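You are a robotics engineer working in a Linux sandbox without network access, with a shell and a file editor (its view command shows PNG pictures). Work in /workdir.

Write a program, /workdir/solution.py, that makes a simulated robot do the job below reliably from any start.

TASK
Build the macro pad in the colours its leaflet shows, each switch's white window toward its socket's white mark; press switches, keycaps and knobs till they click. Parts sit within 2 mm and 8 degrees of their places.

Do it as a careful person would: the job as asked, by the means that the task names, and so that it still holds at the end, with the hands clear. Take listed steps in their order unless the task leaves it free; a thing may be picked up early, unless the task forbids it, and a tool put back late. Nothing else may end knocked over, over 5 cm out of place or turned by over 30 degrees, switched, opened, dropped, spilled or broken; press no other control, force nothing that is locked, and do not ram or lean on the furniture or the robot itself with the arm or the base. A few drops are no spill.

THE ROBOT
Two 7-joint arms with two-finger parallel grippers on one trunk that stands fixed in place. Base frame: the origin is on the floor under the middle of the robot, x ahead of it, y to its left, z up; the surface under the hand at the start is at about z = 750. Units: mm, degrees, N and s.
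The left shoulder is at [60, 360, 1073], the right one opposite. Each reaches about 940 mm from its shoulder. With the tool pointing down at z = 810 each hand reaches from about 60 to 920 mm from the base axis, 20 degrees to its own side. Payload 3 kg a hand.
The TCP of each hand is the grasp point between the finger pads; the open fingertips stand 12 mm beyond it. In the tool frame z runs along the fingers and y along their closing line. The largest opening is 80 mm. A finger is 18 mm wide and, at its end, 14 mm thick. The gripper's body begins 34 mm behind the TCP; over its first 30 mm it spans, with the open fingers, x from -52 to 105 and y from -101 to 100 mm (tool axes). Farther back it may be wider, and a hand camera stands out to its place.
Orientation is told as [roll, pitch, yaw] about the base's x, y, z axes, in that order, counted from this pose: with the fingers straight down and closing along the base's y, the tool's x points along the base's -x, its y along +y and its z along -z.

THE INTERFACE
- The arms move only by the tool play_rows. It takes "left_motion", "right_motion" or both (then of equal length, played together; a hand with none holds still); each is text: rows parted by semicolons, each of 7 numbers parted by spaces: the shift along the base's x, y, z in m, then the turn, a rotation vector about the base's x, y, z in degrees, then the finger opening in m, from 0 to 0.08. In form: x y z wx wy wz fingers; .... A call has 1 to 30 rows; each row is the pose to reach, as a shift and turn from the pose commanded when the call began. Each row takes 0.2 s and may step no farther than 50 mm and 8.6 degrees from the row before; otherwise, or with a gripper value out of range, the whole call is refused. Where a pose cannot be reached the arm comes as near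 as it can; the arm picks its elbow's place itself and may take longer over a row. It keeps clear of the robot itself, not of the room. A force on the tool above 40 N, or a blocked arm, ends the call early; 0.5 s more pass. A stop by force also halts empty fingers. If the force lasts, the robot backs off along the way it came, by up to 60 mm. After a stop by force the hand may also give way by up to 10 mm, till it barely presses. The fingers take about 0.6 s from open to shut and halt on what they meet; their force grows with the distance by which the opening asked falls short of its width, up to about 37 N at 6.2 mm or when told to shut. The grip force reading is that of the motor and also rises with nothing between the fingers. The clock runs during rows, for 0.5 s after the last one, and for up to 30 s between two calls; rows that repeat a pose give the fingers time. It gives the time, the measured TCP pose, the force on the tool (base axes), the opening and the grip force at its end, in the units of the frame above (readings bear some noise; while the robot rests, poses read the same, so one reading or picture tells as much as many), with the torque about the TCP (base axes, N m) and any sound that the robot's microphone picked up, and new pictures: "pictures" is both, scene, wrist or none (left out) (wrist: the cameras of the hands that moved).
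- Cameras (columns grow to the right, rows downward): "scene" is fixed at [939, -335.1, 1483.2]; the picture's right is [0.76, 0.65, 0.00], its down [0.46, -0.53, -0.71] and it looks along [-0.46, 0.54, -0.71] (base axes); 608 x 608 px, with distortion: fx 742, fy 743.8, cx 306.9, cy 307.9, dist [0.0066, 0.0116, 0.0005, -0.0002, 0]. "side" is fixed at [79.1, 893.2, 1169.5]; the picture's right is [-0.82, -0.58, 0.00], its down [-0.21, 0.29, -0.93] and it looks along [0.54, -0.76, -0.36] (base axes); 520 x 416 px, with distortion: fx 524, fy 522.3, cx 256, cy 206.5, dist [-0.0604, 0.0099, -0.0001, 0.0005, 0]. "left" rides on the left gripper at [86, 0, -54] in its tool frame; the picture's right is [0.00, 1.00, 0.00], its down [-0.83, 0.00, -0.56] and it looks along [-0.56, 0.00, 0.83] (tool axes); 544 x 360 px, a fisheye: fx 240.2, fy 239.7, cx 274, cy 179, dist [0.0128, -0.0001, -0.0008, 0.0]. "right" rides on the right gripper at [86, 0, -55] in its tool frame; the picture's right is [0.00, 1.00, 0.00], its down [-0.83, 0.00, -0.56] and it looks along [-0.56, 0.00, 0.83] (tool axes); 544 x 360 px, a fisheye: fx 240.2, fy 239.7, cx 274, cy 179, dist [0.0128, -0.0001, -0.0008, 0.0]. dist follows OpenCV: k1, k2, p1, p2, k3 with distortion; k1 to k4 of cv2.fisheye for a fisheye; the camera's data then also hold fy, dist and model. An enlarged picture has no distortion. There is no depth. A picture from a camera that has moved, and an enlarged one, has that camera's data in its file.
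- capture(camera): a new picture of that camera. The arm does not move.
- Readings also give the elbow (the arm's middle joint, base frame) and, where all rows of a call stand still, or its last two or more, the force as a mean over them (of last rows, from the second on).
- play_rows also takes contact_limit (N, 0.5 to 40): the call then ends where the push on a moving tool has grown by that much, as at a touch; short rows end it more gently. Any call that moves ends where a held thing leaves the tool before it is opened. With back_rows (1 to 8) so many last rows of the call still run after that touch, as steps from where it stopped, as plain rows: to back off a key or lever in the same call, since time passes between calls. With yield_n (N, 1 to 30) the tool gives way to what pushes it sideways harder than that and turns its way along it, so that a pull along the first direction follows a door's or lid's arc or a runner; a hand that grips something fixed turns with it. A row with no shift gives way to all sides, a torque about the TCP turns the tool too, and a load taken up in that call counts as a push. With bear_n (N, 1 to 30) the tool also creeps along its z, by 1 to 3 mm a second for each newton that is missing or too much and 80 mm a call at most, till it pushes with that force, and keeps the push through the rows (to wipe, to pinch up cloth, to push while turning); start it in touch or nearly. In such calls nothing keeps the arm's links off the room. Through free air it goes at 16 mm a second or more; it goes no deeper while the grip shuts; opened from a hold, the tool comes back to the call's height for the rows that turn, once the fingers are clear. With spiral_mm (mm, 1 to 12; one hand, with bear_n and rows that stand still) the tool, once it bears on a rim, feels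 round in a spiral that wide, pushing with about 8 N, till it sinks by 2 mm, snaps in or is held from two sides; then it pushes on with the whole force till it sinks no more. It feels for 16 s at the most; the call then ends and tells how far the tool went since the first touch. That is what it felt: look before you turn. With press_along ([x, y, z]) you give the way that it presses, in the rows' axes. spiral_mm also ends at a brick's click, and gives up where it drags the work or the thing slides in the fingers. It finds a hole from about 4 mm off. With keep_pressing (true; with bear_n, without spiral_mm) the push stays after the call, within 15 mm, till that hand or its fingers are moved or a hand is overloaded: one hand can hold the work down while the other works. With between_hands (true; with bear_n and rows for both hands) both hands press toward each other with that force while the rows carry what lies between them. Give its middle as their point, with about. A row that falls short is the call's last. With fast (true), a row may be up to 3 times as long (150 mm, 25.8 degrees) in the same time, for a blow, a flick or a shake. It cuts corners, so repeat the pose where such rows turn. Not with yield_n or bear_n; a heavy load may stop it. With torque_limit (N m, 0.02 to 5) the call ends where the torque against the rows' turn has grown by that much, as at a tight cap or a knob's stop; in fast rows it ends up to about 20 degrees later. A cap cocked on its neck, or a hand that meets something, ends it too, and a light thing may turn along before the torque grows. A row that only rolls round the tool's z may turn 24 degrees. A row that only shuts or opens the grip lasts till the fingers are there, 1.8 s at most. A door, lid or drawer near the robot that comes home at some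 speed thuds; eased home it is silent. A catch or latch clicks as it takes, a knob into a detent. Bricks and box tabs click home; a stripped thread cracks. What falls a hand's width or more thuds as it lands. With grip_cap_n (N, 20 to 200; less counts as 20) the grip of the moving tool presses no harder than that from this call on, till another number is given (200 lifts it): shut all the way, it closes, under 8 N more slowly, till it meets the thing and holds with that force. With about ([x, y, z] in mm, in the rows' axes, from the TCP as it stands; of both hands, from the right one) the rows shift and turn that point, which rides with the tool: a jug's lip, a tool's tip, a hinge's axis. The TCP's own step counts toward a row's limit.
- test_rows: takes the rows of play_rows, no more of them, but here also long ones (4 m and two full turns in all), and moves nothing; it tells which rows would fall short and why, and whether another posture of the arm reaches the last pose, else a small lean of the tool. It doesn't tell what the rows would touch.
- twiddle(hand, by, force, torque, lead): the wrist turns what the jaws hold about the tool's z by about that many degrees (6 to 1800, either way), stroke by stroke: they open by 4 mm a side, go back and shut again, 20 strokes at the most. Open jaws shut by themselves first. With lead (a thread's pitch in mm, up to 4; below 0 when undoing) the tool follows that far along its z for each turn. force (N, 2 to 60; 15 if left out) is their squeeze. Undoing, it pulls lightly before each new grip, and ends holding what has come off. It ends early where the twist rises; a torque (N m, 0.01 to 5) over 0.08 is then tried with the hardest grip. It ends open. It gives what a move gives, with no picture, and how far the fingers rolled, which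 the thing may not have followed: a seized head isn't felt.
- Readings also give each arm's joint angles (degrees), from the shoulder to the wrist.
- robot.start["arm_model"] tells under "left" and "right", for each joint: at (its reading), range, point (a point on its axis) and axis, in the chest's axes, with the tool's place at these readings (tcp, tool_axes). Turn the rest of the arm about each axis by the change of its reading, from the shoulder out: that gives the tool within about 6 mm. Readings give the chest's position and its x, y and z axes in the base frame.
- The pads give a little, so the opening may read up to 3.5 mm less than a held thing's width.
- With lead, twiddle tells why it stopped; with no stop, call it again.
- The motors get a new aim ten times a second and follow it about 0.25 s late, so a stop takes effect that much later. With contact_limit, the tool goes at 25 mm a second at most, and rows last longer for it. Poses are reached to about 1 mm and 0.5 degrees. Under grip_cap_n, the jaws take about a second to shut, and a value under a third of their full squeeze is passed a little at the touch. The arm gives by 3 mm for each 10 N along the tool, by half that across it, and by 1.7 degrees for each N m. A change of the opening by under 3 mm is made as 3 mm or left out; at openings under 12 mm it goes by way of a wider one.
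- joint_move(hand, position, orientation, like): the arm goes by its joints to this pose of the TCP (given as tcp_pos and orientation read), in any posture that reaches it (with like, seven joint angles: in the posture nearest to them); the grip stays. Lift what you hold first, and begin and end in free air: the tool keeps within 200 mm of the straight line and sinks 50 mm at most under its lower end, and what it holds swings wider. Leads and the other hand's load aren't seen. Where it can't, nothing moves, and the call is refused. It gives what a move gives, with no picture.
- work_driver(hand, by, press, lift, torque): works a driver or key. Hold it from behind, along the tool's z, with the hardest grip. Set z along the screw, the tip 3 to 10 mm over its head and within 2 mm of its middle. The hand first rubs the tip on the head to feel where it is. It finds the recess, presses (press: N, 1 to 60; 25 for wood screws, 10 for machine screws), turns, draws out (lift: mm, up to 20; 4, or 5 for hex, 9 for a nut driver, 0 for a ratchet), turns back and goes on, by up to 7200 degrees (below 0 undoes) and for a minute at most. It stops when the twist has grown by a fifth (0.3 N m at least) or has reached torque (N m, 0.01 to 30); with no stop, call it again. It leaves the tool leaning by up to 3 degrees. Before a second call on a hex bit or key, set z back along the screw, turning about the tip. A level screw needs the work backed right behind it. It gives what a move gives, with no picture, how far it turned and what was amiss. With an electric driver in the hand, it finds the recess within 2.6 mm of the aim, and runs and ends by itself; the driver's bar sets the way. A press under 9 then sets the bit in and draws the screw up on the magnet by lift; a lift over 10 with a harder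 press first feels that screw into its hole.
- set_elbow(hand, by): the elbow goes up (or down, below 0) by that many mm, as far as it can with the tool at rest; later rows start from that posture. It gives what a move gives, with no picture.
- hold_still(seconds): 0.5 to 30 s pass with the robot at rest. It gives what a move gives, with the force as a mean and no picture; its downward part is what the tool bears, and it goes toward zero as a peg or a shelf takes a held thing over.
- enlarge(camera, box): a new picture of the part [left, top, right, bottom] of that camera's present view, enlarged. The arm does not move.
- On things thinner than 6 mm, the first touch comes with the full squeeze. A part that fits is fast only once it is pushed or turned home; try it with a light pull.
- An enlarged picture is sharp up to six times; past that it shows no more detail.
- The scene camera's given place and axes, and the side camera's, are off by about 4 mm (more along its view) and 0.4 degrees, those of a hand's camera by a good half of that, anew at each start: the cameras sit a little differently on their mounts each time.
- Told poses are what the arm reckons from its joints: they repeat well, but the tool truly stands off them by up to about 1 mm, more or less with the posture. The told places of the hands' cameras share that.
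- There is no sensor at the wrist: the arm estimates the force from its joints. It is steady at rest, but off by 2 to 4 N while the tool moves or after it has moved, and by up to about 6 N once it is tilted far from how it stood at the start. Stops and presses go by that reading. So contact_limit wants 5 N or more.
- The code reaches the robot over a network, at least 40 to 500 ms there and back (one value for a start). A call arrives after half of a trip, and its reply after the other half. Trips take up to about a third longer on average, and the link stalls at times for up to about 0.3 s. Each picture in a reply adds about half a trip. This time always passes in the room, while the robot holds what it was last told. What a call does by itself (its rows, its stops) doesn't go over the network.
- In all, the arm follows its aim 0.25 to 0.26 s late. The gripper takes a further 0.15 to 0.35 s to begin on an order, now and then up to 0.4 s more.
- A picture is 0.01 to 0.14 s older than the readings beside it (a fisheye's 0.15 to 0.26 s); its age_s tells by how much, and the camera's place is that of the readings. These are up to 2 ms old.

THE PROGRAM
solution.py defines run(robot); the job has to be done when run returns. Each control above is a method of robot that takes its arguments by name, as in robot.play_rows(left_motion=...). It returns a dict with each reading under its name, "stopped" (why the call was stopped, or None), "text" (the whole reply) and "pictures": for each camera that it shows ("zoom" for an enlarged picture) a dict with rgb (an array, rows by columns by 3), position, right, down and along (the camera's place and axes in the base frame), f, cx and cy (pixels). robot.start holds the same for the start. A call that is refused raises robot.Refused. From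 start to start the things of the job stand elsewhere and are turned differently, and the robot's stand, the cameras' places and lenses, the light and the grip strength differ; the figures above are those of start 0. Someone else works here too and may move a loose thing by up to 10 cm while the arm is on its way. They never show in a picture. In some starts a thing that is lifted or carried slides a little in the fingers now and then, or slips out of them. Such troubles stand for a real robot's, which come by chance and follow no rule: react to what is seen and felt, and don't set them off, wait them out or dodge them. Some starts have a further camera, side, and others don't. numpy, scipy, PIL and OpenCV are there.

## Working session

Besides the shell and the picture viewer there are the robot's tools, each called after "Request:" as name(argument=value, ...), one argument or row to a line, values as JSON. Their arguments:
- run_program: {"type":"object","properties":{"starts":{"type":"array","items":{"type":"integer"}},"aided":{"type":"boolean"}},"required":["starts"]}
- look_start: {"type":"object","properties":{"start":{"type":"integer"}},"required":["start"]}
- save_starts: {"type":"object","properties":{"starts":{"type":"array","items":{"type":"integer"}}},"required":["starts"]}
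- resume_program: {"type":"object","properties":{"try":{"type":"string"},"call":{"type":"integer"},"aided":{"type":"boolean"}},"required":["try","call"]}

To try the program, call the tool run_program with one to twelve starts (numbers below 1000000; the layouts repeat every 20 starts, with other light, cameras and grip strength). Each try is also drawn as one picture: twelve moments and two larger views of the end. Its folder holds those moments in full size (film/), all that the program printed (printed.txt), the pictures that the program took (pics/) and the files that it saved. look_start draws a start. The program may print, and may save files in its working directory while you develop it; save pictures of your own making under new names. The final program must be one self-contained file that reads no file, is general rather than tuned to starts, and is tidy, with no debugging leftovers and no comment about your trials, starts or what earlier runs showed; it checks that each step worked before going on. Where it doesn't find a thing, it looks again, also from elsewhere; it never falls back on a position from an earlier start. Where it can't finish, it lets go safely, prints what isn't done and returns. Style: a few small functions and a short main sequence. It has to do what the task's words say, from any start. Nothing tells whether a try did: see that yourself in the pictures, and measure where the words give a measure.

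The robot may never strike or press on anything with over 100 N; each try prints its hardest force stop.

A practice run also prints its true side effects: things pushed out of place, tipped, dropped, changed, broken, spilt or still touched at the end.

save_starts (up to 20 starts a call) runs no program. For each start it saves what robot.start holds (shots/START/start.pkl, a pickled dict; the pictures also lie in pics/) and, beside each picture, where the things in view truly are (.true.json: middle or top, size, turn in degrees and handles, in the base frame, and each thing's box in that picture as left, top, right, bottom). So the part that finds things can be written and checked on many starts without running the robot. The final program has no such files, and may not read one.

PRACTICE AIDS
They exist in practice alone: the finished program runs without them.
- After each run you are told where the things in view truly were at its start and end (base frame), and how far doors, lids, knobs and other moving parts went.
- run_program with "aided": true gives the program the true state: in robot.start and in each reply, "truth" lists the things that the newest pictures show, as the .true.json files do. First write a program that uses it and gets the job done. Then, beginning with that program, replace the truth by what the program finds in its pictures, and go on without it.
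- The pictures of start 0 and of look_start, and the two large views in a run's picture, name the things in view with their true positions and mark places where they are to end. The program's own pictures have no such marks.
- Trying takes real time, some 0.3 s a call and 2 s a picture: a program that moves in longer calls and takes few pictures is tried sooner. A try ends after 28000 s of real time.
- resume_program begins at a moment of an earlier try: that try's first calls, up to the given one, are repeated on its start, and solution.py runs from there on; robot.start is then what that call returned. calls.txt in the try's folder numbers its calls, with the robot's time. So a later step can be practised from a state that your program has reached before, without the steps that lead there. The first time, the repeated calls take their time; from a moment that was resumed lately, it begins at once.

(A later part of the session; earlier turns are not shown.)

View /workdir/dev/m.png

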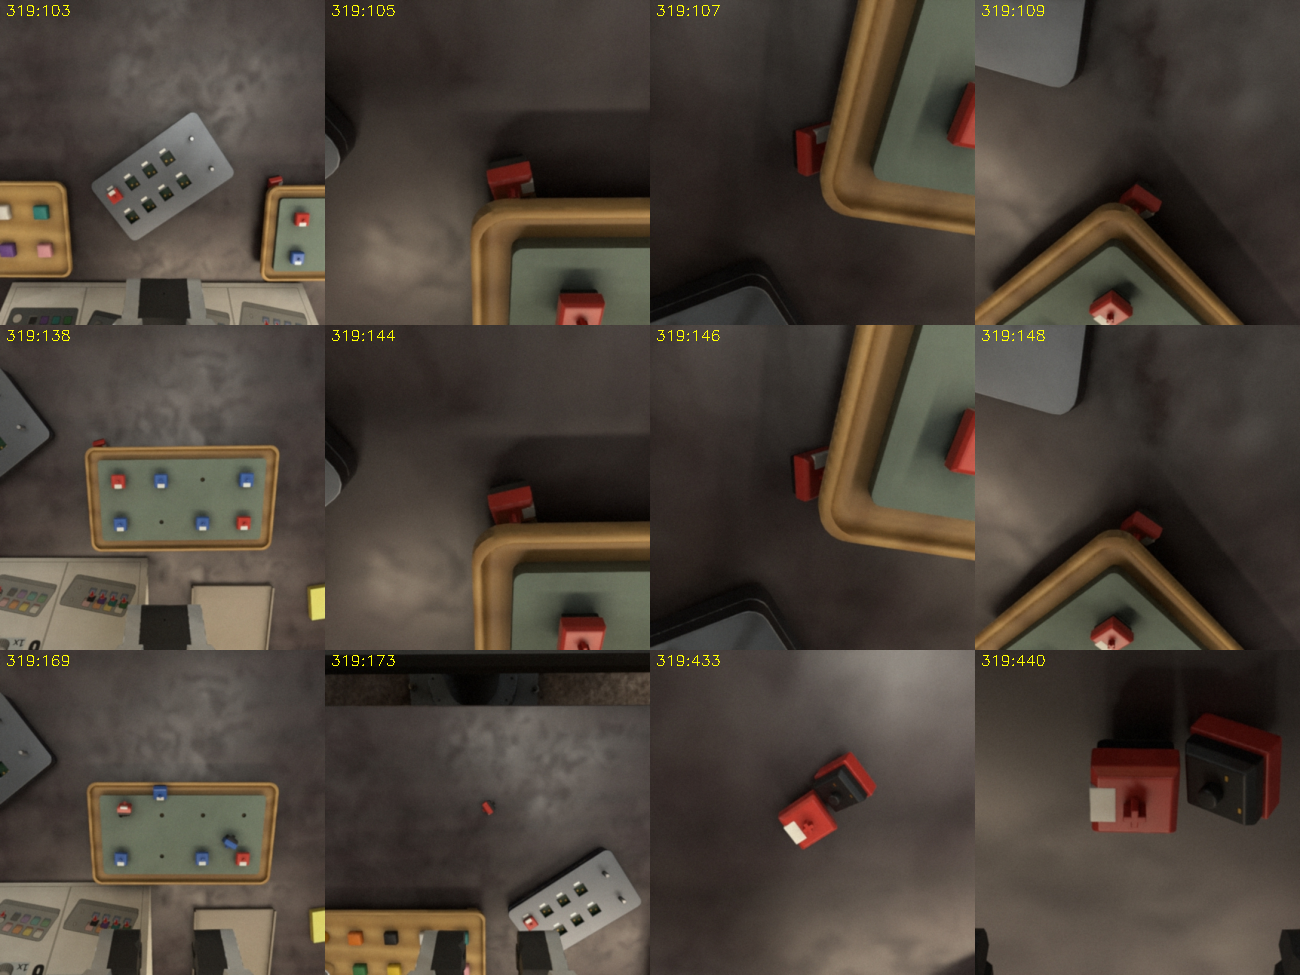

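```bash
cd /workdir/dev && wc -l src/*.py && cat src/c_move.py
```

```text
  181 src/a_head.py
  378 src/b_see.py
  130 src/c_move.py
  476 src/d_job.py
   61 src/z_debug.py
 1226 total


# Moving

class Hand:
    """One arm with its gripper and camera. Its frame has the base's axes when the fingers point down."""

    def __init__(self, robot, name):
        self.robot, self.name, self.side = robot, name, 1 if name == "left" else -1
        self.reply, self.lens = robot.start, robot.start["pictures"][name]
        self.aim, self.opening, self.clicked = self.pose, 80, False
        self.mount, self.correction = between(self.pose, camera_pose(self.lens)), np.eye(4)
        self.white = np.full(3, 200.0)

    @property
    def pose(self):
        roll, pitch, yaw = self.reply[self.name + "_orientation"]
        return pose(self.reply[self.name + "_tcp_pos"], yaw, pitch, roll)

    @property
    def gap(self):
        return self.reply[self.name + "_finger_gap"]

    @property
    def loaded(self):
        return self.opening == 0 and self.gap > 5

    def distance(self, point):
        return np.hypot(point[0] - 60, point[1] - 360 * self.side)

    def twist(self, frame):
        """How far the wrist stands from the middle of its range at this pose."""
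        bearing = np.degrees(np.arctan2(frame[1, 3] - 360 * self.side, frame[0, 3] - 60))
        return wrap(yaw_of(frame) - bearing + 45 * self.side)

    def move(self, target=None, opening=None, step=40, rest=1, **options):
        """One straight move; tells whether the hand arrived."""
        target = self.aim if target is None else target
        self.opening = self.opening if opening is None else opening
        shift = target[:3, 3] - self.aim[:3, 3]
        turn = Rotation.from_matrix(target[:3, :3] @ self.aim[:3, :3].T).as_rotvec(degrees=True)
        count = min(int(max(np.linalg.norm(shift) / step, np.linalg.norm(turn) / 8)) + 1, 30 - rest)
        shares = np.minimum(np.arange(1, count + rest + 1) / count, 1)
        rows = [[*share * shift / 1000, *share * turn, self.opening / 1000] for share in shares]
        motion = "; ".join(" ".join(f"{value:.6f}" for value in row) for row in rows)
        self.reply = self.robot.play_rows(**{self.name + "_motion": motion}, **options)
        self.clicked |= any(line.startswith("heard") and ("snap" in line or "click" in line)
                            for line in self.reply["text"].splitlines())
        arrived = not self.reply["stopped"] and np.linalg.norm((self.pose - target)[:3, 3]) < 2.5
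        log_move(self, target, options)  #D
        self.aim = target if arrived else self.pose
        return arrived

    def rise(self):
        if self.aim[2, 3] < TRAVEL - 1:
            self.move(raised(self.aim, TRAVEL - self.aim[2, 3]), step=20, rest=0)

    def travel(self, target, opening=None):
        """Goes to the target by a way that clears the trays and keeps within the wrist's range."""
        self.rise()
        above = raised(target, max(TRAVEL - target[2, 3], 0))
        swing = wrap(yaw_of(above) - yaw_of(self.aim), self.twist(above) - self.twist(self.aim))
        if abs(swing) > 150:
            self.move(pose((self.aim + above)[:3, 3] / 2, yaw_of(self.aim) + swing / 2), opening, rest=0)
        arrived = self.move(above, opening, rest=2)
        return arrived and (target[2, 3] >= TRAVEL or self.move(target, step=5, rest=2, contact_limit=10))

    def settle(self, target):
        """Takes out what is left between the hand and a target close by."""
        for _ in range(2):
            error = (target - self.pose)[:3, 3]
            if np.abs(error[:2]).max() < 0.35 and np.abs(target - self.pose)[:3, :3].max() < 0.015:
                break
            self.move(pose(self.aim[:3, 3] + error - target[:3, 3]) @ target, step=5)

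    def lower(self, height, force=7, step=2):
        """Goes straight down to this height or till it touches; returns how far above the height it ended."""
        self.move(raised(self.aim, height - self.pose[2, 3]), step=step, contact_limit=force)
        return self.pose[2, 3] - height

    def straddle(self, grasp, opening, height):
        """Comes down round a part from this height over the grasp; returns how far short of it the hand ended."""
        above = raised(grasp, height)
        if self.move(above, opening, step=5, rest=3, contact_limit=10):
            self.settle(above)
            self.lower(grasp[2, 3], step=3)
        miss = (self.pose - grasp)[:3, 3]
        note("BLOCKED", miss[2], miss[:2]) if miss[2] > 2 or np.linalg.norm(miss[:2]) > 2.5 else 0  #D
        return miss[2] if np.linalg.norm(miss[:2]) < 2.5 else height

    def holds(self, width, tolerance=1.3):
        return self.opening == 0 and abs(self.gap + 0.85 - width) < tolerance

    def grip(self, width, tolerance=1.3):
        """Shuts the fingers, and opens them again unless they hold something of this width."""
        self.move(opening=0, rest=2)
        if not self.holds(width, tolerance):
            note("MISSED", self.gap, width)  #D
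            self.release()
        return self.opening == 0

    def release(self):
        self.move(opening=self.gap + 5, rest=2)

    def set_down(self, target):
        """Lowers what the hand holds till it touches, near the target, and lets it go."""
        self.travel(raised(target, 16))
        self.lower(target[2, 3] - 6)
        self.release()

    def park(self):
        home = pose((420, 450 * self.side, 1020))
        if not np.allclose(self.aim, home):
            self.travel(home)

    def look(self, points, blocks=()):
        """An enlarged picture round the points."""
        local = apply(np.linalg.inv(self.pose @ self.mount @ self.correction), points)
        off_axis = np.linalg.norm(local[:, :2], axis=1, keepdims=True)
        angle = np.arctan2(off_axis, local[:, 2:])
        radius = angle if self.lens.get("model") == "fisheye" else np.tan(np.minimum(angle, 1.3))
        pixels = [self.lens["cx"], self.lens["cy"]] + self.lens["f"] * radius * local[:, :2] / off_axis
        size = np.array(self.lens["rgb"].shape[1::-1])
        low, high = np.clip(pixels.min(0), 0, size - 40), np.clip(pixels.max(0), 40, size)
        box = [int(value) for value in (*low, *np.maximum(high, low + 40))]
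        picture = self.robot.enlarge(camera=self.name, box=box)["pictures"]["zoom"]
        fingers = [(self.pose @ pose(yaw=yaw) @ pose((0, self.gap / 2, 0)), np.array(low), np.array(high))
                   for yaw in (0, 180) for low, high in (((-10, 1, -12.5), (10, 16, 16)), ((-13, 10, 8), (13, 45, 50)))]
        view = View(picture, self.correction, fingers + list(blocks)); keep(view, self); return view  #D
        return View(picture, self.correction, fingers + list(blocks))
```

```bash
cd /workdir/dev && cat src/d_job.py
```

```text
# Getting ready

class Bench:
    """The two hands and what is known of the case, the leaflet and the table."""

    def __init__(self, robot):
        self.left, self.right = Hand(robot, "left"), Hand(robot, "right")
        self.hand, self.ready = self.left, []
        self.pad, self.sheet, self.first_surveys, self.last_spot = Pad(), None, [], {}

    def take(self, hand):
        (self.right if hand is self.left else self.left).park()
        self.hand = hand
        return hand

    def nearest(self, *points):
        return self.take(min(self.ready, key=lambda hand: max(hand.distance(point) for point in points)))

    def clearance(self, frame):
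        """The room between the gripper's body and the leaflet."""
        body = [[x, y * side, 34] for x, y in ((25, 100), (-25, 100), (52, 25), (-105, 25)) for side in (1, -1)]
        points = apply(between(self.sheet, frame), body)
        return np.where((points[:, 0] > -385) & (points[:, 0] < 85), points[:, 2], 100).min()

    def room(self):
        """The least clearance over the places of the case."""
        return min(max(self.clearance(self.pad.frame @ pose((*spot, 12), turn)) for turn in (0, 180))
                   for spot in SOCKETS + SHAFTS)

    def strain(self, hand, frame):
        """How awkward a pose is for the wrist and how near it comes to the leaflet."""
        twist, clearance = abs(hand.twist(frame)), self.clearance(frame)
        awkward = twist / 10 + 3 * max(twist - 135, 0) + 10 * max(4 - clearance, 0)
        return awkward + OUT_OF_RANGE * (twist > 157 or clearance < -15)


def survey(hand, spot):
    hand.travel(pose((*spot, 1030), 0, 20))
    return Survey(hand, spot, hand.look(box_corners(pose((*spot, PLATE)), 180, 180)))


def find_pad(hand, pad):
    """Seeks the case from above; returns the survey that shows it."""
    known = [] if pad.frame is None else [pad.nominal()]
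    for spot in [frame[:2, 3] for frame in known] + SEARCH_SPOTS + [(500, 20), (500, 220)]:
        overview = survey(hand, spot)
        frame, quality = best_of(fit([overview.view], pad, guess, [5, 5, 3, 0, 0, 4], (6, 4, 2, 1.2))
                                 for guess in known + pad.guesses(overview.view, spot))
        note("find_pad", frame, quality); show("find", overview.view, frame, pad)  #D
        if quality > 0.55:
            pad.frame = pose((*overview.view.at_height(frame[:3, 3], PLATE)[:2], PLATE), yaw_of(frame))
            return overview
    raise Stuck("the case is not to be seen")


def read_leaflet(bench):
    hand, (x, y) = bench.take(bench.left), bench.pad.frame[:2, 3]
    for back, aside in ((20, 0), (50, -60), (50, 60), (90, -130), (90, 130)):
        hand.travel(pose((x - back, y + aside, 930), 0, -30), opening=80)
        view = hand.look(box_corners(pose((x + 190, y + aside, 860)), 0, 240, -130, 130))
        bench.sheet = read_sheet(view, (x + 190, y, 860))
        parts = [] if bench.sheet is None else sheet_parts(view, bench.sheet)
        if len(parts) == 2 * len(SOCKETS) + len(SHAFTS):
            return parts
    raise Stuck("the leaflet cannot be read")


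def calibrate(hand, pad):
    """Learns how the hand's camera truly sits, from four views of the case; tells whether they agreed."""
    for _ in range(3):
        views, middle = [], apply(pad.frame, (-10, 0, 0))
        for yaw, pitch, ahead, up in ((45, 0, 0, 70), (0, 30, 20, 110), (0, -15, -40, 70), (-90, 0, 0, 70)):
            hand.travel(pose(middle, yaw * hand.side) @ pose((ahead, 0, up), 0, pitch), opening=80)
            views.append(hand.look(box_corners(pad.frame @ pose((-15, 0, 0)), 60, 42)))
        spread = [5, 5, 0.14, 0, 0, 3] + [4, 4, 4, 0.3, 0.3, 0.3]
        frame = fit(views, pad, pad.nominal(), spread, (7, 5, 3, 1.5, 0.8))[0]
        note("calibrate", hand.name, frame, fit(views, pad, frame, [0.1, 0.1, 0.1], (0.8,))[1], between(views[0].told, views[0].pose)[:3, 3])  #D
        if min(fit([view], pad, frame, [0.1, 0.1, 0.1], (0.8,))[1] for view in views) > 0.5:
            pad.frame, hand.correction = frame, between(views[0].told, views[0].pose)
            return True
        find_pad(hand, pad)
    return False


def ready_hands(bench):
    for hand in (bench.right, bench.left):
        if hand.distance(bench.pad.frame[:3, 3]) < 740 and calibrate(bench.take(hand), bench.pad):
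            bench.ready.append(hand)
    if not bench.ready:
        raise Stuck("the hands' cameras cannot measure the case")


def make_room(bench):
    """Draws the case a little nearer, by the fingertips behind it, so that the gripper clears the leaflet."""
    pad, hand = bench.pad, bench.nearest(bench.pad.frame[:3, 3])
    rim = apply(pad.frame, np.array(rectangle(0, 0, 0, 80, 47.5, 0, 40))[:, :3])
    behind = rim[np.abs(rim[:, 1] - pad.frame[1, 3]) < 16, 0].max() + 11
    hook = pose((behind, pad.frame[1, 3], PLATE + 7.5), pitch=-20)
    note("ROOM", bench.room(), bench.clearance(hook))  #D
    hand.travel(raised(hook, 14), opening=0)
    if hand.lower(hook[2, 3]) < 2:
        hand.move(pose((np.clip(bench.room() - 18, -48, 0), 0, 0)) @ hand.aim, step=4, contact_limit=25)


# Seeking

class Trail:
    """What helps to find a part again: surveys from before it was carried, and where and how it was set down."""

    def __init__(self):
        self.surveys, self.free_spot, self.up = {}, None, np.zeros(3)


def in_trays(bench, part, spot):
    """Where the trays round the spot hold something like the part, the likeliest first."""
    now = survey(bench.nearest(spot), spot)
    picture, points, seen = now.view.flat(pose((*spot, PLATE + 13)), 200)
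    inside, white = trays_in(picture, seen)
    now.hand.white = now.hand.white if white is None else white
    score = likeness(picture / now.hand.white, seen, part)
    note("sightings", part.colour, "trays", [(int(100 * score[p]), *map(int, points[p][:2])) for p in peaks_of(score, 0.05)[:6]])  #D
    return [Sighting(now, points[peak], True) for peak in peaks_of(score, 0.12)
            if inside[peak] and bench.clearance(pose(points[peak] + (45, 0, 55))) > 5][:4]


def newcomers(bench, part, surveys):
    """Takes the surveys again; returns where something like the part has appeared since, the likeliest first."""
    kind, ranked = part.kind, []
    for hand, spot, view in surveys:
        now = survey(bench.take(hand), spot)
        (before, _, was_seen), (picture, points, seen) = (one.flat(pose((*spot, RIM)), 200) for one in (view, now.view))
        score = likeness(picture / hand.white, seen & was_seen, part, before / hand.white)
        keep_pair(before, picture, seen & was_seen, score, hand.white, part, spot)  #D
        for peak in peaks_of(score, 0.1):
            fitted = bench.pad.explains(now.view.at_height(points[peak], PLATE + kind.seat + kind.top / 2))
            ranked.append((score[peak] - fitted, Sighting(now, points[peak], False)))
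    note("sightings", part.colour, "new", [(int(100 * s), *map(int, x.point[:2])) for s, x in sorted(ranked, key=lambda one: -one[0])[:6]]) if surveys else 0  #D
    return [sighting for _, sighting in sorted(ranked, key=lambda one: -one[0])[:4]]


def sightings(bench, part, trail):
    """Looks for the part along its trail, then in the trays, then wherever the table has changed."""
    for _ in range(2):
        yield from newcomers(bench, part, trail.surveys.values())
        for spot in [bench.last_spot.get(part.kind.name, SEARCH_SPOTS[1 if part.kind is SWITCH else 2])] + SEARCH_SPOTS:
            yield from in_trays(bench, part, spot)
        yield from newcomers(bench, part, bench.first_surveys)


def glance(bench, hand, part, point):
    """The part's pose if it stands upright at the point, else None, and the view of it."""
    kind = part.kind
    hand.travel(pose(point + (45, 0, 55)), opening=kind.width + 25)
    view = hand.look(box_corners(pose(point), 36, 36))
    found, quality = rough_pose(view, kind, point)
    note("rough", found, quality); show("rough", view, found, kind.standing)  #D
    rival = rough_pose(view, KNOB, point)[1] + 0.04 if kind is KEYCAP else 0
    real = (quality > max(kind.least, rival) and shows_top(view, hand.white, found, part)
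            and not bench.pad.explains(kind.middle(found)))
    note("REFUSED", hollow(view, found, kind), bench.pad.explains(kind.middle(found)), coloured(view, hand.white, found, part, 0.4)) if quality > 0.68 and not real else 0  #D
    return found if real else None, [view]


def study(bench, hand, part, sighting, up):
    """The part's pose, whichever way it lies, or None if it is not there, and three views of it."""
    kind, point, views = part.kind, sighting.point, []
    stands = [pose((*point[:2], TRAVEL + 15), yaw * hand.side) @ pose((35, 0, 0)) for yaw in (0, -80, 50)]
    lift = 2 * max(10 - min(map(bench.clearance, stands)), 0)
    for stand in stands:
        hand.travel(raised(stand, lift), opening=kind.width + 25)
        views.append(hand.look(box_corners(pose(point), 40, 40, -30, 5), bench.pad.blocks()))
    ray = [sighting.survey.view.at_height(point, height) for height in range(TABLE + 5, TABLE + 48, 4)]
    found, quality = any_pose(views, hand.white, part, ray, up)
    note("LYING", pose(kind.middle(found)), quality, "tilt", np.degrees(np.arccos(min(found[2, 2], 1)))); show("lying", views[0], found, kind.lying); keep_study(ray, hand.white, part, bench.pad, found, up)  #D
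    real = (quality > 0.42 and np.mean([contrast(view, found, kind.lying) for view in views]) > 0.18
            and not bench.pad.explains(kind.middle(found))
            and coloured(views[0], hand.white, found, part, 1.1 if kind is SWITCH else 0.4))
    note("REFUSED", False, bench.pad.explains(kind.middle(found)), coloured(views[0], hand.white, found, part, 1.1 if kind is SWITCH else 0.4)) if quality > 0.45 and not real else 0  #D
    return found if real else None, views


# Picking up

def choose_grasp(bench, hand, part, found, view):
    """The part's pose, turned to suit the best grasp, and the hand's pose relative to that; None if there is none."""
    options = [((found, None), -OUT_OF_RANGE)]
    for quarter in (0, 180) if part.kind is SWITCH else (0, 90, 180, 270):
        turned = found if part.kind is SWITCH else found @ pose(yaw=quarter)
        grip = pose((0, 0, part.kind.grip), quarter if part.kind is SWITCH else 0)
        at_end = min(bench.strain(hand, bench.pad.place(part) @ pose(yaw=turn) @ grip) for turn in part.kind.turns)
        cost = at_end + bench.strain(hand, turned @ grip) + 200 * crowding(view, turned @ grip, part.kind)
        note("  option", quarter, cost, crowding(view, turned @ grip, part.kind), bench.clearance(turned @ grip))  #D
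        options.append(((turned, grip), -cost))
    return best_of(options)[0]


def grasp_standing(bench, hand, part, found, view):
    """Takes a part that stands upright; returns its pose in the hand, or None."""
    kind = part.kind
    found, grip = choose_grasp(bench, hand, part, found, view)
    if grip is None:
        return None
    hand.travel(raised(found @ grip, max(26, PLATE + 25 - found[2, 3])))
    views = [view, hand.look(box_corners(found, 22, 22, -8, 24))]
    found, quality = fit_standing(views, kind, found, range(TABLE, TABLE + 45, 6))
    note("fine", found, quality); show("fine", views[1], found, kind.standing)  #D
    if quality < kind.least - 0.08 or contrast(views[1], found, kind.standing) < 0.12:
        return None
    if hand.straddle(found @ grip, kind.width + 3, kind.top + 6) > 2 or not hand.grip(kind.width):
        return None
    held = between(hand.pose, found)
    note("held", held, hand.gap)  #D
    return pose((held[0, 3] * (kind is not KNOB), 0, held[2, 3]), yaw_of(grip))


def free_spot_in(overview):
    """The middle of the emptiest stretch of table in the survey."""
    middle = np.array([*overview.spot, TABLE])
    clutter = cv2.blur(edginess(overview.view, pose(middle), 200), (181, 181))
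    shifts = [(x, y) for y in (0, -50, 50, -100, 100) for x in (0, -30)]
    note("free", np.array([100 * clutter[200 + x, 200 + y] for x, y in shifts]))  #D
    return middle + (*min(shifts, key=lambda shift: round(clutter[200 + shift[0], 200 + shift[1]], 2)), 0)


def span(kind, held):
    """How wide a part is between the fingers, given its pose in the hand."""
    return np.ptp(apply(held, np.vstack(kind.lying.solids))[:, 1])


def skew(kind, held):
    """How far the fingers are from closing squarely on two sides of the part."""
    return 3 * abs(span(kind, held) - kind.width) + 40 * abs(held[1, 2])


def righting(held):
    """The lean of the hand that brings the part nearest to upright."""
    return np.clip(-lean_of(held), *LEANS)


def obstruction(obstacles, grasp, width, top):
    """How much the obstacles keep the fingers from reaching 8 mm below the part's top."""
    along, across, _ = np.abs(apply(np.linalg.inv(grasp), obstacles)).T
    shortfalls = []
    for margin in (-2, 0, 2, 4):
        beyond = across - width / 2 - 17 - margin
        floors = (obstacles[:, 2] - (beyond > 0) * (20 + beyond)) * (along < 9 + margin) * (across > width / 2 + 2)
        shortfalls.append(np.clip(np.partition(floors, -10)[-10] + 8 - top, 0, 12))
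    return np.mean(shortfalls)


def lying_grasps(bench, hand, kind, found, obstacles, may_lean):
    """Hand poses that take a fallen part, the best first."""
    middle, options = kind.middle(found), {}
    lowest = max(apply(found, np.vstack(kind.lying.solids))[:, 2].min(), TABLE)
    square = min(range(180), key=lambda yaw: skew(kind, between(pose(middle, yaw), found)))
    for yaw in range(0, 360, 15):
        level = pose(middle, square + yaw)
        leaning = np.clip(np.mean(LEANS) + lean_of(between(level, found)) / 2, *LEANS)
        asides = (0, 3, -3, 6, -6) + (9, -9, 11, -11) * (yaw % 90 == 0 and kind is not KNOB)
        for pitch, aside in [(leaning, 0)] * may_lean + [(0, aside) for aside in asides]:
            grasp = level @ pose(pitch=pitch) @ pose((aside, 0, 8))
            grasp[2, 3] = max(grasp[2, 3], lowest + (16.8 if pitch else 13.5))
            held, toward_trays = between(grasp, found), grasp[0, 2] > 0.35
            cost = (bench.strain(hand, grasp) + skew(kind, held) + 2 * abs(aside) + 40 * toward_trays
                    + abs(lean_of(held) + righting(held)) / 3
                    + 6 * obstruction(obstacles, grasp, span(kind, held), kind.summit(found)))
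            if cost < OUT_OF_RANGE:
                options.setdefault((yaw % 180, pitch, aside if yaw < 180 else -aside), []).append((grasp, -cost))
    note("plans", [(*map(int, k), int(-best_of(v)[1])) for k, v in sorted(options.items(), key=lambda kv: -best_of(kv[1])[1])[:6]])  #D
    return [grasp for grasp, _ in sorted(map(best_of, options.values()), key=lambda option: -option[1])]


def drag_free(bench, hand, kind, found, obstacles):
    """Sets the shut fingertips on a part that the open fingers cannot get round, and draws it toward the open."""
    walls = obstacles[obstacles[:, 2] > kind.summit(found) - 3, :2]
    top, ways = np.array([*kind.middle(found)[:2], kind.summit(found) + FINGERTIP]), ring(1, 1, 0, 4)

    def cramp(frame, points, wanted):
        rooms = np.linalg.norm(apply(frame, points)[:, None, :2] - walls, axis=2).min(1, initial=wanted)
        return bench.strain(hand, frame) + 20 * (wanted - rooms).sum()

    way = min(ways, key=lambda way: cramp(pose(top + 24 * way), np.outer((0, -6, -12, -18), way), 25))
    tips = min((pose(top + 5 * shift, yaw) for shift in ways for yaw in range(0, 360, 30)),
               key=lambda tips: cramp(tips, [(0, 6, 0), (0, -6, 0)], 13))
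    note("DRAG", tips, way, bench.strain(hand, tips))  #D
    if bench.strain(hand, tips) < OUT_OF_RANGE:
        hand.travel(raised(tips, TRAVEL - top[2]), opening=0)
        if hand.lower(top[2] - 5, step=3) < 9:
            hand.move(pose(24 * way - (0, 0, 1.5)) @ hand.aim, step=3, contact_limit=12)


def turn_up(bench, hand, kind, found, views, trail):
    """Moves a fallen or hemmed-in part to a free spot and turns it toward upright, or at least drags it free."""
    if trail.free_spot is None:
        trail.surveys["front"] = survey(hand, FRONT_SPOT)
        trail.free_spot = free_spot_in(trail.surveys["front"])
    obstacles = relief(views, bench.pad, kind.middle(found))
    may_lean = bool(np.linalg.norm(kind.middle(found) - trail.free_spot) < 80)
    for grasp in lying_grasps(bench, hand, kind, found, obstacles, may_lean)[:4]:
        width, height = span(kind, between(grasp, found)), TRAVEL - grasp[2, 3]
        hand.travel(raised(grasp, height), width + 6)
        short = hand.straddle(grasp, width + 6, height)
        if short < 2 or hand.pose[2, 3] - FINGERTIP < kind.summit(found) - 2.5:
            hand.move(raised(hand.aim, min(short, 1)), rest=0)
            if hand.grip(width, 0.4 * width):
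                held = between(hand.pose, found)
                note("TURN", grasp, righting(held))  #D
                hand.set_down(pose(trail.free_spot + (0, 0, 15), -55 * hand.side, righting(held)))
                trail.up = (hand.pose @ held)[:3, 2]
            elif short >= 2:
                break
            return
    drag_free(bench, hand, kind, found, obstacles)


def pick(bench, part, trail):
    """Takes the part and returns its pose in the hand, or only works it toward upright and returns None."""
    for sighting in sightings(bench, part, trail):
        hand = bench.nearest(sighting.point, bench.pad.place(part)[:3, 3])
        found, views = (glance(bench, hand, part, sighting.point) if sighting.in_tray
                        else study(bench, hand, part, sighting, trail.up))
        if found is not None and sighting.in_tray:
            trail.surveys["tray"], bench.last_spot[part.kind.name] = sighting.survey, sighting.point[:2] - (20, 0)
        if found is not None and found[2, 2] > UPRIGHT:
            held = grasp_standing(bench, hand, part, found, views[0])
            if held is not None:
                return held
            found, views = study(bench, hand, part, sighting, trail.up)
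        if found is not None:
            turn_up(bench, hand, part.kind, found, views, trail)
            return None
    raise Stuck(f"the {part.colour} {part.kind.name} is not to be found")


# Fitting

def track_pad(hand, pad, blocks):
    """Measures the case anew from where the hand is; tells whether it was still there."""
    view = hand.look(box_corners(pad.frame, 80, 48), pad.blocks() + blocks)
    frame, quality = fit([view], pad, pad.nominal(), [4, 4, 0.5, 0, 0, 3], (5, 3, 1.5, 0.8))
    note("track", frame, quality); show("track", view, frame, pad)  #D
    if quality > 0.55:
        pad.frame = frame
    return quality > 0.55


def pose_in_hand(hand, kind, held):
    """Measures how the part sits in the fingers, where it may have slid; None for a switch that shows no window."""
    view = hand.look(box_corners(hand.pose @ held, 16, 16, -6, 14))
    fits = [fit([view], kind.standing, raised(hand.pose @ held, -slide), [0.3, 0.3, 1, 0, 0.7], (1.2, 0.8))
            for slide in (0, 1.5, 3, 4.5, 6)]
    frame, quality = max(fits, key=lambda result: result[1] + 4 * contrast(view, result[0], kind.standing))
    note("in hand", between(held, between(hand.pose, frame)), quality, hand.gap); show("held", view, frame, kind.standing)  #D
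    if quality > 0.58:
        return between(hand.pose, frame)
    return None if kind is SWITCH else held


def seat_pose(bench, hand, part, held):
    poses = [bench.pad.place(part) @ pose(yaw=turn) @ np.linalg.inv(held) for turn in part.kind.turns]
    return min(poses, key=lambda frame: bench.strain(hand, frame))


def feel_in(hand, kind, seat):
    """Lowers the part into its seat. Where it meets the rim, it lifts and tries a little to the other side."""
    hand.settle(raised(seat, hand.pose[2, 3] - seat[2, 3]))
    for most in np.linspace(2.3, min(kind.entry - 1, 4), 5):
        above = hand.lower(seat[2, 3] - 3) - 3
        miss = (hand.pose - seat)[:2, 3]
        note("TOUCH", kind.name, above, between(seat, hand.pose), hand.gap)  #D
        if np.linalg.norm(miss) > 3 or not -2 < above < 13 or not hand.holds(kind.width):
            return False
        if above < most or hand.pose[2, 3] < PLATE + FINGERTIP + 0.8:
            return True
        hand.move(raised(hand.aim, 3), step=3)
        hand.settle(pose((*-0.6 * miss / (np.linalg.norm(miss) + 1e-6), hand.pose[2, 3] - seat[2, 3])) @ seat)
    return False


def insert(bench, hand, part, held):
    """Carries the part to its place and sets it in; tells whether it went in."""
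    kind = part.kind
    for _ in range(4):
        hand.travel(raised(seat_pose(bench, hand, part, held), 44 - kind.seat))
        if not hand.holds(kind.width):
            note("DROP", part.colour, kind.name, hand.pose)  #D
            return False
        if not track_pad(hand, bench.pad, [kind.block(hand.pose @ held)]):
            find_pad(hand, bench.pad)
            if bench.room() < -5 or bench.strain(hand, seat_pose(bench, hand, part, held)) > OUT_OF_RANGE:
                return False
            continue
        hand.move(raised(seat_pose(bench, hand, part, held), kind.entry + 9), step=5, rest=2, contact_limit=10)
        measured, hand.clicked = pose_in_hand(hand, kind, held), False
        if measured is None:
            return False
        if feel_in(hand, kind, seat_pose(bench, hand, part, measured)):
            return True
    return False


def press(hand, pad, part):
    """Lets go of the part and pushes on its top with the shut fingers; tells whether it clicked home."""
    top = pose(pad.place(part)[:3, 3] + (0, 0, part.kind.crown + FINGERTIP), yaw_of(hand.aim))
    hand.release()
    hand.move(raised(top, 8), step=10, rest=0)
    hand.move(opening=0, rest=0)
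    on_top = abs(hand.lower(top[2, 3] - 14, 14, step=1.5) - 15) < 4.5
    note("PRESS", part.kind.name, 14, hand.clicked, hand.pose[2, 3] - top[2, 3])  #D
    for force in (22, 27, 30):
        if on_top and not hand.clicked:
            hand.move(rest=5, bear_n=force)
            note("PRESS", part.kind.name, force, hand.clicked, hand.pose[2, 3] - top[2, 3])  #D
    if on_top and not hand.clicked:
        hand.move(raised(hand.aim, -3.5), step=0.5, rest=4)
        note("PRESS", part.kind.name, 36, hand.clicked, hand.pose[2, 3] - top[2, 3])  #D
    hand.move(raised(hand.aim, 34), step=17, rest=0)
    return on_top and hand.clicked


def sits(hand, pad, part):
    """Whether a picture shows the part home at its place."""
    place = pad.place(part)
    hand.move(pose(place[:3, 3] + (0, 0, 40), yaw_of(hand.aim)), opening=30, step=12, rest=3)
    view = hand.look(box_corners(place, 20, 20, 0, 12), pad.blocks())
    frame, quality = fit([view], part.kind.standing, place, [0.3, 0.6, 2, 0, 0, 3], (3, 1.5, 0.8))
    note("SITS", part.kind.name, between(place, frame), quality); show("sits", view, frame, part.kind.standing)  #D
    return quality > 0.6 and np.abs(between(place, frame)[:2, 3]).max() < 1.3 and abs((frame - place)[2, 3]) < 0.7


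def fit_part(bench, part, hand, held):
    """Fits the part that the hand has just taken, or puts it back; tells whether it is home."""
    origin = hand.aim
    try:
        return insert(bench, hand, part, held) and (press(hand, bench.pad, part) or sits(hand, bench.pad, part))
    finally:
        if hand.loaded:
            hand.set_down(origin)


def install(bench, part):
    trail = Trail()
    for _ in range(14):
        note("=====", part.colour, part.kind.name, part.spot); dump(bench, part, trail)  #D
        overview = find_pad(bench.hand, bench.pad)
        if bench.room() < 0:
            make_room(bench)
            overview = find_pad(bench.hand, bench.pad)
        held = pick(bench, part, trail)
        if held is not None:
            trail.surveys["case"] = overview
            if fit_part(bench, part, bench.hand, held):
                bench.pad.parts.append(part)
                return
    raise Stuck(f"the {part.colour} {part.kind.name} could not be fitted")


def run(robot):
    bench, parts = Bench(robot), []
    try:
        find_pad(bench.take(bench.left), bench.pad)
        parts = read_leaflet(bench)
        ready_hands(bench)
        bench.first_surveys = [survey(bench.nearest(spot), spot) for spot in SEARCH_SPOTS + [FRONT_SPOT]]
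        _ALL[:] = parts  #D
        for part in parts:
            install(bench, part)
        print("The macro pad is built.")
    except (Stuck, robot.Refused) as trouble:
        missing = [f"{part.colour} {part.kind.name}" for part in parts if part not in bench.pad.parts]
        print(f"Not finished: {trouble}. Still to fit: {', '.join(missing) or 'all parts'}.")
    final_look(bench)  #D
    bench.left.park()
    bench.right.park()
```

```bash
cd /workdir/dev && cat src/a_head.py && cat x_lose.py resume.py
```

```text
"""Builds the macro pad as its leaflet shows. Lengths are in mm, angles in degrees, poses are 4x4 frames."""
from collections import namedtuple

import cv2
import numpy as np
from scipy.ndimage import gaussian_filter1d, maximum_filter
from scipy.optimize import linear_sum_assignment
from scipy.spatial.transform import Rotation

TABLE, PLATE, RIM, TRAVEL = 750, 772.7, 782, 824
FINGERTIP = 12
SOCKETS = [(x, y) for y in (18, -18) for x in (-60, -33, -6, 21)]
SHAFTS = [(58, 22), (58, -22)]
COLOURS = {
    "switch": dict(red=(1.11, 0.48, 0.40), blue=(0.52, 0.65, 0.94)),
    "keycap": dict(white=(1.07, 1.03, 0.98), yellow=(1.01, 0.84, 0.30), orange=(0.95, 0.52, 0.24),
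                   pink=(1.08, 0.81, 0.82), green=(0.33, 0.53, 0.33), teal=(0.39, 0.69, 0.67),
                   purple=(0.59, 0.43, 0.68), black=(0.30, 0.28, 0.27)),
    "knob": dict(gold=(0.71, 0.50, 0.17), silver=(0.64, 0.60, 0.56)),
}
WOOD = (0.76, 0.58, 0.37)
SEARCH_SPOTS = [(560, 110), (560, 390), (560, -170)]
FRONT_SPOT = (370, 50)
LEANS = (-33, 52)
UPRIGHT = np.cos(np.radians(8))
OUT_OF_RANGE = 2000


class Stuck(Exception):
    """The job cannot go on."""


# Geometry

def pose(xyz=(0, 0, 0), yaw=0, pitch=0, roll=0):
    frame = np.eye(4)
    frame[:3, :3] = Rotation.from_euler("xyz", [roll, pitch, yaw], degrees=True).as_matrix()
    frame[:3, 3] = xyz
    return frame


def raised(frame, height):
    return pose((0, 0, height)) @ frame


def apply(frame, points):
    return np.asarray(points, float) @ frame[:3, :3].T + frame[:3, 3]


def between(frame, other):
    return np.linalg.inv(frame) @ other


def yaw_of(frame):
    return np.degrees(np.arctan2(frame[1, 0], frame[0, 0]))


def lean_of(frame):
    """How far the frame's z axis leans toward +x."""
    return np.degrees(np.arctan2(frame[0, 2], frame[2, 2]))


def wrap(angle, middle=0):
    return (angle - middle + 180) % 360 - 180 + middle


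def nudged(frame, change):
    step = np.eye(4)
    step[:3, :3] = cv2.Rodrigues(np.radians(change[3:]))[0]
    step[:3, 3] = change[:3]
    return frame @ step


def box_corners(frame, half_x, half_y, low=0, high=0):
    return apply(frame, [[x, y, z] for x in (-half_x, half_x) for y in (-half_y, half_y) for z in (low, high)])


# Shapes. An edge is two points and a sign: 1 if dark inside, -1 if bright inside, 0 for any change of colour.

def ring(half, corner, z, steps=3):
    angles = np.radians([quarter + k * 90 / steps for quarter in (0, 90, 180, 270) for k in range(steps + 1)])
    signs = np.repeat([[1, 1], [-1, 1], [-1, -1], [1, -1]], steps + 1, axis=0)
    return np.c_[signs * (half - corner) + corner * np.c_[np.cos(angles), np.sin(angles)], np.full(len(angles), z)]


def pieces(a, b, count, sign=0):
    return [[*a + (b - a) * k / count, *a + (b - a) * (k + 1) / count, sign] for k in range(count)]


def rectangle(x, y, z, half_x, half_y, sign, count=1):
    corners = np.array([[1, 1, 0], [-1, 1, 0], [-1, -1, 0], [1, -1, 0], [1, 1, 0]]) * [half_x, half_y, 0] + [x, y, z]
    return [edge for a, b in zip(corners, corners[1:]) for edge in pieces(a, b, count, sign)]


def outline(vertices, eye):
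    """The edges of a convex body's silhouette as seen from eye."""
    rays = vertices - eye
    ahead = rays.mean(0) / np.linalg.norm(rays.mean(0))
    flat = rays @ np.linalg.svd(ahead[None])[2][1:].T / (rays @ ahead)[:, None]
    hull = vertices[cv2.convexHull(np.float32(flat * 1000), returnPoints=False).ravel()]
    return [edge for a, b in zip(hull, np.roll(hull, 1, axis=0))
            for edge in pieces(a, b, int(np.linalg.norm(np.cross(b - a, ahead)) / 3 + 0.6))]


def hidden(eye, points, low, high):
    """Which points a box hides from the eye."""
    rays = points - eye + 1e-9
    near, far = np.sort([(low - eye) / rays, (high - eye) / rays], axis=0)
    return near.max(-1) < np.minimum(far.min(-1), 1)


def circle(radius, z):
    points = ring(radius, radius, z, 6 if radius > 5 else 2)
    return [[*a, *b, 0] for a, b in zip(points, points[1:]) if np.linalg.norm(a - b) > 1]


def solid(*rings):
    return np.vstack([ring(half, corner, z, 6 if corner > 5 else 2) for half, corner, z in rings])


def inner_box(vertices):
    return vertices.min(0) + 1, vertices.max(0) - 1


class Shape(namedtuple("Shape", "solids top_marks bottom_marks")):
    """Convex solids, and edges that show from above or from below."""

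    def edges(self, eye):
        marks = self.top_marks if eye[2] > 12 else self.bottom_marks if eye[2] < -12 else []
        edges = np.array([edge for vertices in self.solids for edge in outline(vertices, eye)] + marks)
        for vertices in self.solids:
            edges = edges[~hidden(eye, (edges[:, :3] + edges[:, 3:6]) / 2, *inner_box(vertices))]
        return edges


class Kind(namedtuple("Kind", "name standing lying yaws least turns grip seat entry crown")):
    """A kind of part: its shapes, the yaws to seek it at, the least share of its edges that must show, the turns it
    may be fitted with, and its heights.

    grip and crown are above its underside, seat is above the plate, and entry is above the seat.
    """

    @property
    def half(self):
        return self.standing.solids[0][:, 0].max()

    @property
    def top(self):
        return self.standing.solids[0][:, 2].max()

    @property
    def width(self):
        return 2 * self.half

    def middle(self, frame):
        return apply(frame, (0, 0, self.top / 2))

    def summit(self, frame):
        return apply(frame, self.standing.solids[0])[:, 2].max()

    def block(self, frame):
        return frame, *inner_box(self.standing.solids[0])


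HOUSING = solid((7.8, 0.5, 0), (7.8, 0.5, 5.2), (6.4, 0.5, 6.6))
BASE = solid((7, 0.3, 0), (7, 0.3, -3.6), (5.7, 0.3, -5))
STEM, POST = solid((2, 1.4, 6.6), (2, 1.4, 10.2)), solid((2, 2, -5), (2, 2, -8.3))
CAP = Shape([solid((8.8, 0.4, 0.3), (8.7, 0.4, 8.4), (8.25, 0.4, 9.45), (7.2, 0.4, 9.9))], [],
            rectangle(0, 0, 0.3, 2.5, 2.5, 0, 2))
DIAL = Shape([solid((10.5, 10.5, 0), (11, 11, 0.5), (11, 11, 15.2), (10, 10, 16.2))], circle(10, 16.2),
             circle(10.5, 0) + circle(3.2, 0))
WINDOW = rectangle(0, 5.75, 6.6, 4, 2.3, -1, 2)
SWITCH = Kind("switch", Shape([HOUSING], WINDOW, []), Shape([HOUSING, BASE, STEM, POST], [], []),
              yaws=range(0, 360, 15), least=0.68, turns=(0,), grip=10.5, seat=0.3, entry=5, crown=10)
KEYCAP = Kind("keycap", CAP, CAP,
              yaws=range(0, 90, 15), least=0.63, turns=(0, 180), grip=13.5, seat=6.8, entry=4, crown=9.9)
KNOB = Kind("knob", DIAL, DIAL,
            yaws=(0,), least=0.58, turns=(0, 180), grip=14, seat=0.5, entry=11.5, crown=16.2)
Part = namedtuple("Part", "kind colour spot")
Survey = namedtuple("Survey", "hand spot view")
Sighting = namedtuple("Sighting", "survey point in_tray")

_done, _insert, _install, _P = set(), insert, install, dict(switch=.35, keycap=.35, knob=.6)
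_R = []
def insert(b, h, part, held):
    if not _R: _R.append(np.random.default_rng(int(abs(b.pad.frame[0, 3] * 1000)) % 9973))
    R = _R[0]
    if (part.kind.name, part.spot) in _done or (_done.add((part.kind.name, part.spot)), R.random())[1] > _P[part.kind.name]: return _insert(b, h, part, held)
    mode = R.random(); target = raised(seat_pose(b, h, part, held), 44 - part.kind.seat)
    if mode < .1: h.move(raised(h.aim, R.uniform(8, 30)), step=20, rest=0); h.move(opening=30, rest=3)
    elif mode < .35: h.travel(target); h.move(opening=30, rest=3)
    else:
        h.rise(); target[2, 3] = TRAVEL
        shift = target[:3, 3] - h.aim[:3, 3]; turn = wrap(yaw_of(target) - yaw_of(h.aim), h.twist(target) - h.twist(h.aim))
        n = int(max(np.linalg.norm(shift) / 40, abs(turn) / 8)) + 1; k = R.integers(1, n + 1)
        rows = [[*(min(i / n, 1) * shift / 1000), 0, 0, min(i / n, 1) * turn, 0 if i < k - 1 else 0.03] for i in range(1, min(k + 3, n + 3, 31))]
        h.reply = h.robot.play_rows(**{h.name + "_motion": "; ".join(" ".join("%.5f" % v for v in r) for r in rows)}); h.aim = h.pose
    h.move(opening=0, rest=3); note("LOSE", part.colour, part.kind.name, h.pose[:3, 3])
    return False
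_fails = []
def install(b, part):
    if len(_fails) > 1 or part.kind is KEYCAP and not any(p.spot == part.spot for p in b.pad.parts): return
    try: _install(b, part)
    except Stuck as e: note("FAILED", e); print("FAILED", e); _fails.append(1)
import sys,pickle,glob,os,re,numpy as np
np.set_printoptions(precision=8,floatmode="maxprec")
d='/workdir/runs/'+sys.argv[1]; n=max(k for k in (int(re.findall(r'\d+',f.split('/')[-1])[0]) for f in glob.glob(d+'/s[0-9]*.pkl')) if k<=int(sys.argv[2])); S=pickle.load(open(d+'/s%03d.pkl'%n,'rb'))
count=int(sys.argv[3]); import base64
V={k:base64.b64encode(open(d+'/v%03d.pkl'%k,'rb').read()) for _,_,k in S['first']+list(S['trail'][0].values())}
open('x_resume.py','w').write("""
from numpy import array, float32
import base64
_S = %r
_V = %r
def _sv(b, s):
    d = pickle.loads(base64.b64decode(_V[s[2]])); v = View.__new__(View); v.number = s[2]
    v.rgb = cv2.imdecode(d['rgb'], 1)[..., ::-1].astype(np.float32); v.focal, v.centre, v.told, v.pose, v.blocks = d['focal'], d['centre'], d['told'], d['pose'], d['blocks']
    return Survey(getattr(b, s[0]), s[1], v)
def _run(robot):
    global Trail
    b = Bench(robot); K = dict(switch=SWITCH, keycap=KEYCAP, knob=KNOB); P = lambda L: [Part(K[k], c, s) for k, c, s in L]
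    b.pad.frame, b.pad.parts, b.sheet, b.last_spot = _S["frame"], P(_S["done"]), _S["sheet"], _S["last"]; _ALL[:] = P(_S["all"])
    b.ready = [getattr(b, n) for n in _S["ready"]]; b.hand = getattr(b, _S["hand"]); b.first_surveys = [_sv(b, s) for s in _S["first"]]
    for h in (b.left, b.right): h.correction, h.white, h.opening, h.aim = _S["hands"][h.name]
    real = Trail; t = Trail(); t.surveys = {k: _sv(b, s) for k, s in _S["trail"][0].items()}; t.free_spot, t.up = _S["trail"][1:]; Trail = lambda: t
    try:
        for part in P(_S["todo"])[:%d]: install(b, part); Trail = real; print("done", part.colour, part.kind.name)
    except Stuck as e: print("STUCK", e)
    final_look(b); b.left.park(); b.right.park()
""" % (S,V,count))
os.system('python build.py x_resume.py '+' '.join(sys.argv[4:])); print('resume at call',n,S['todo'][0])
```

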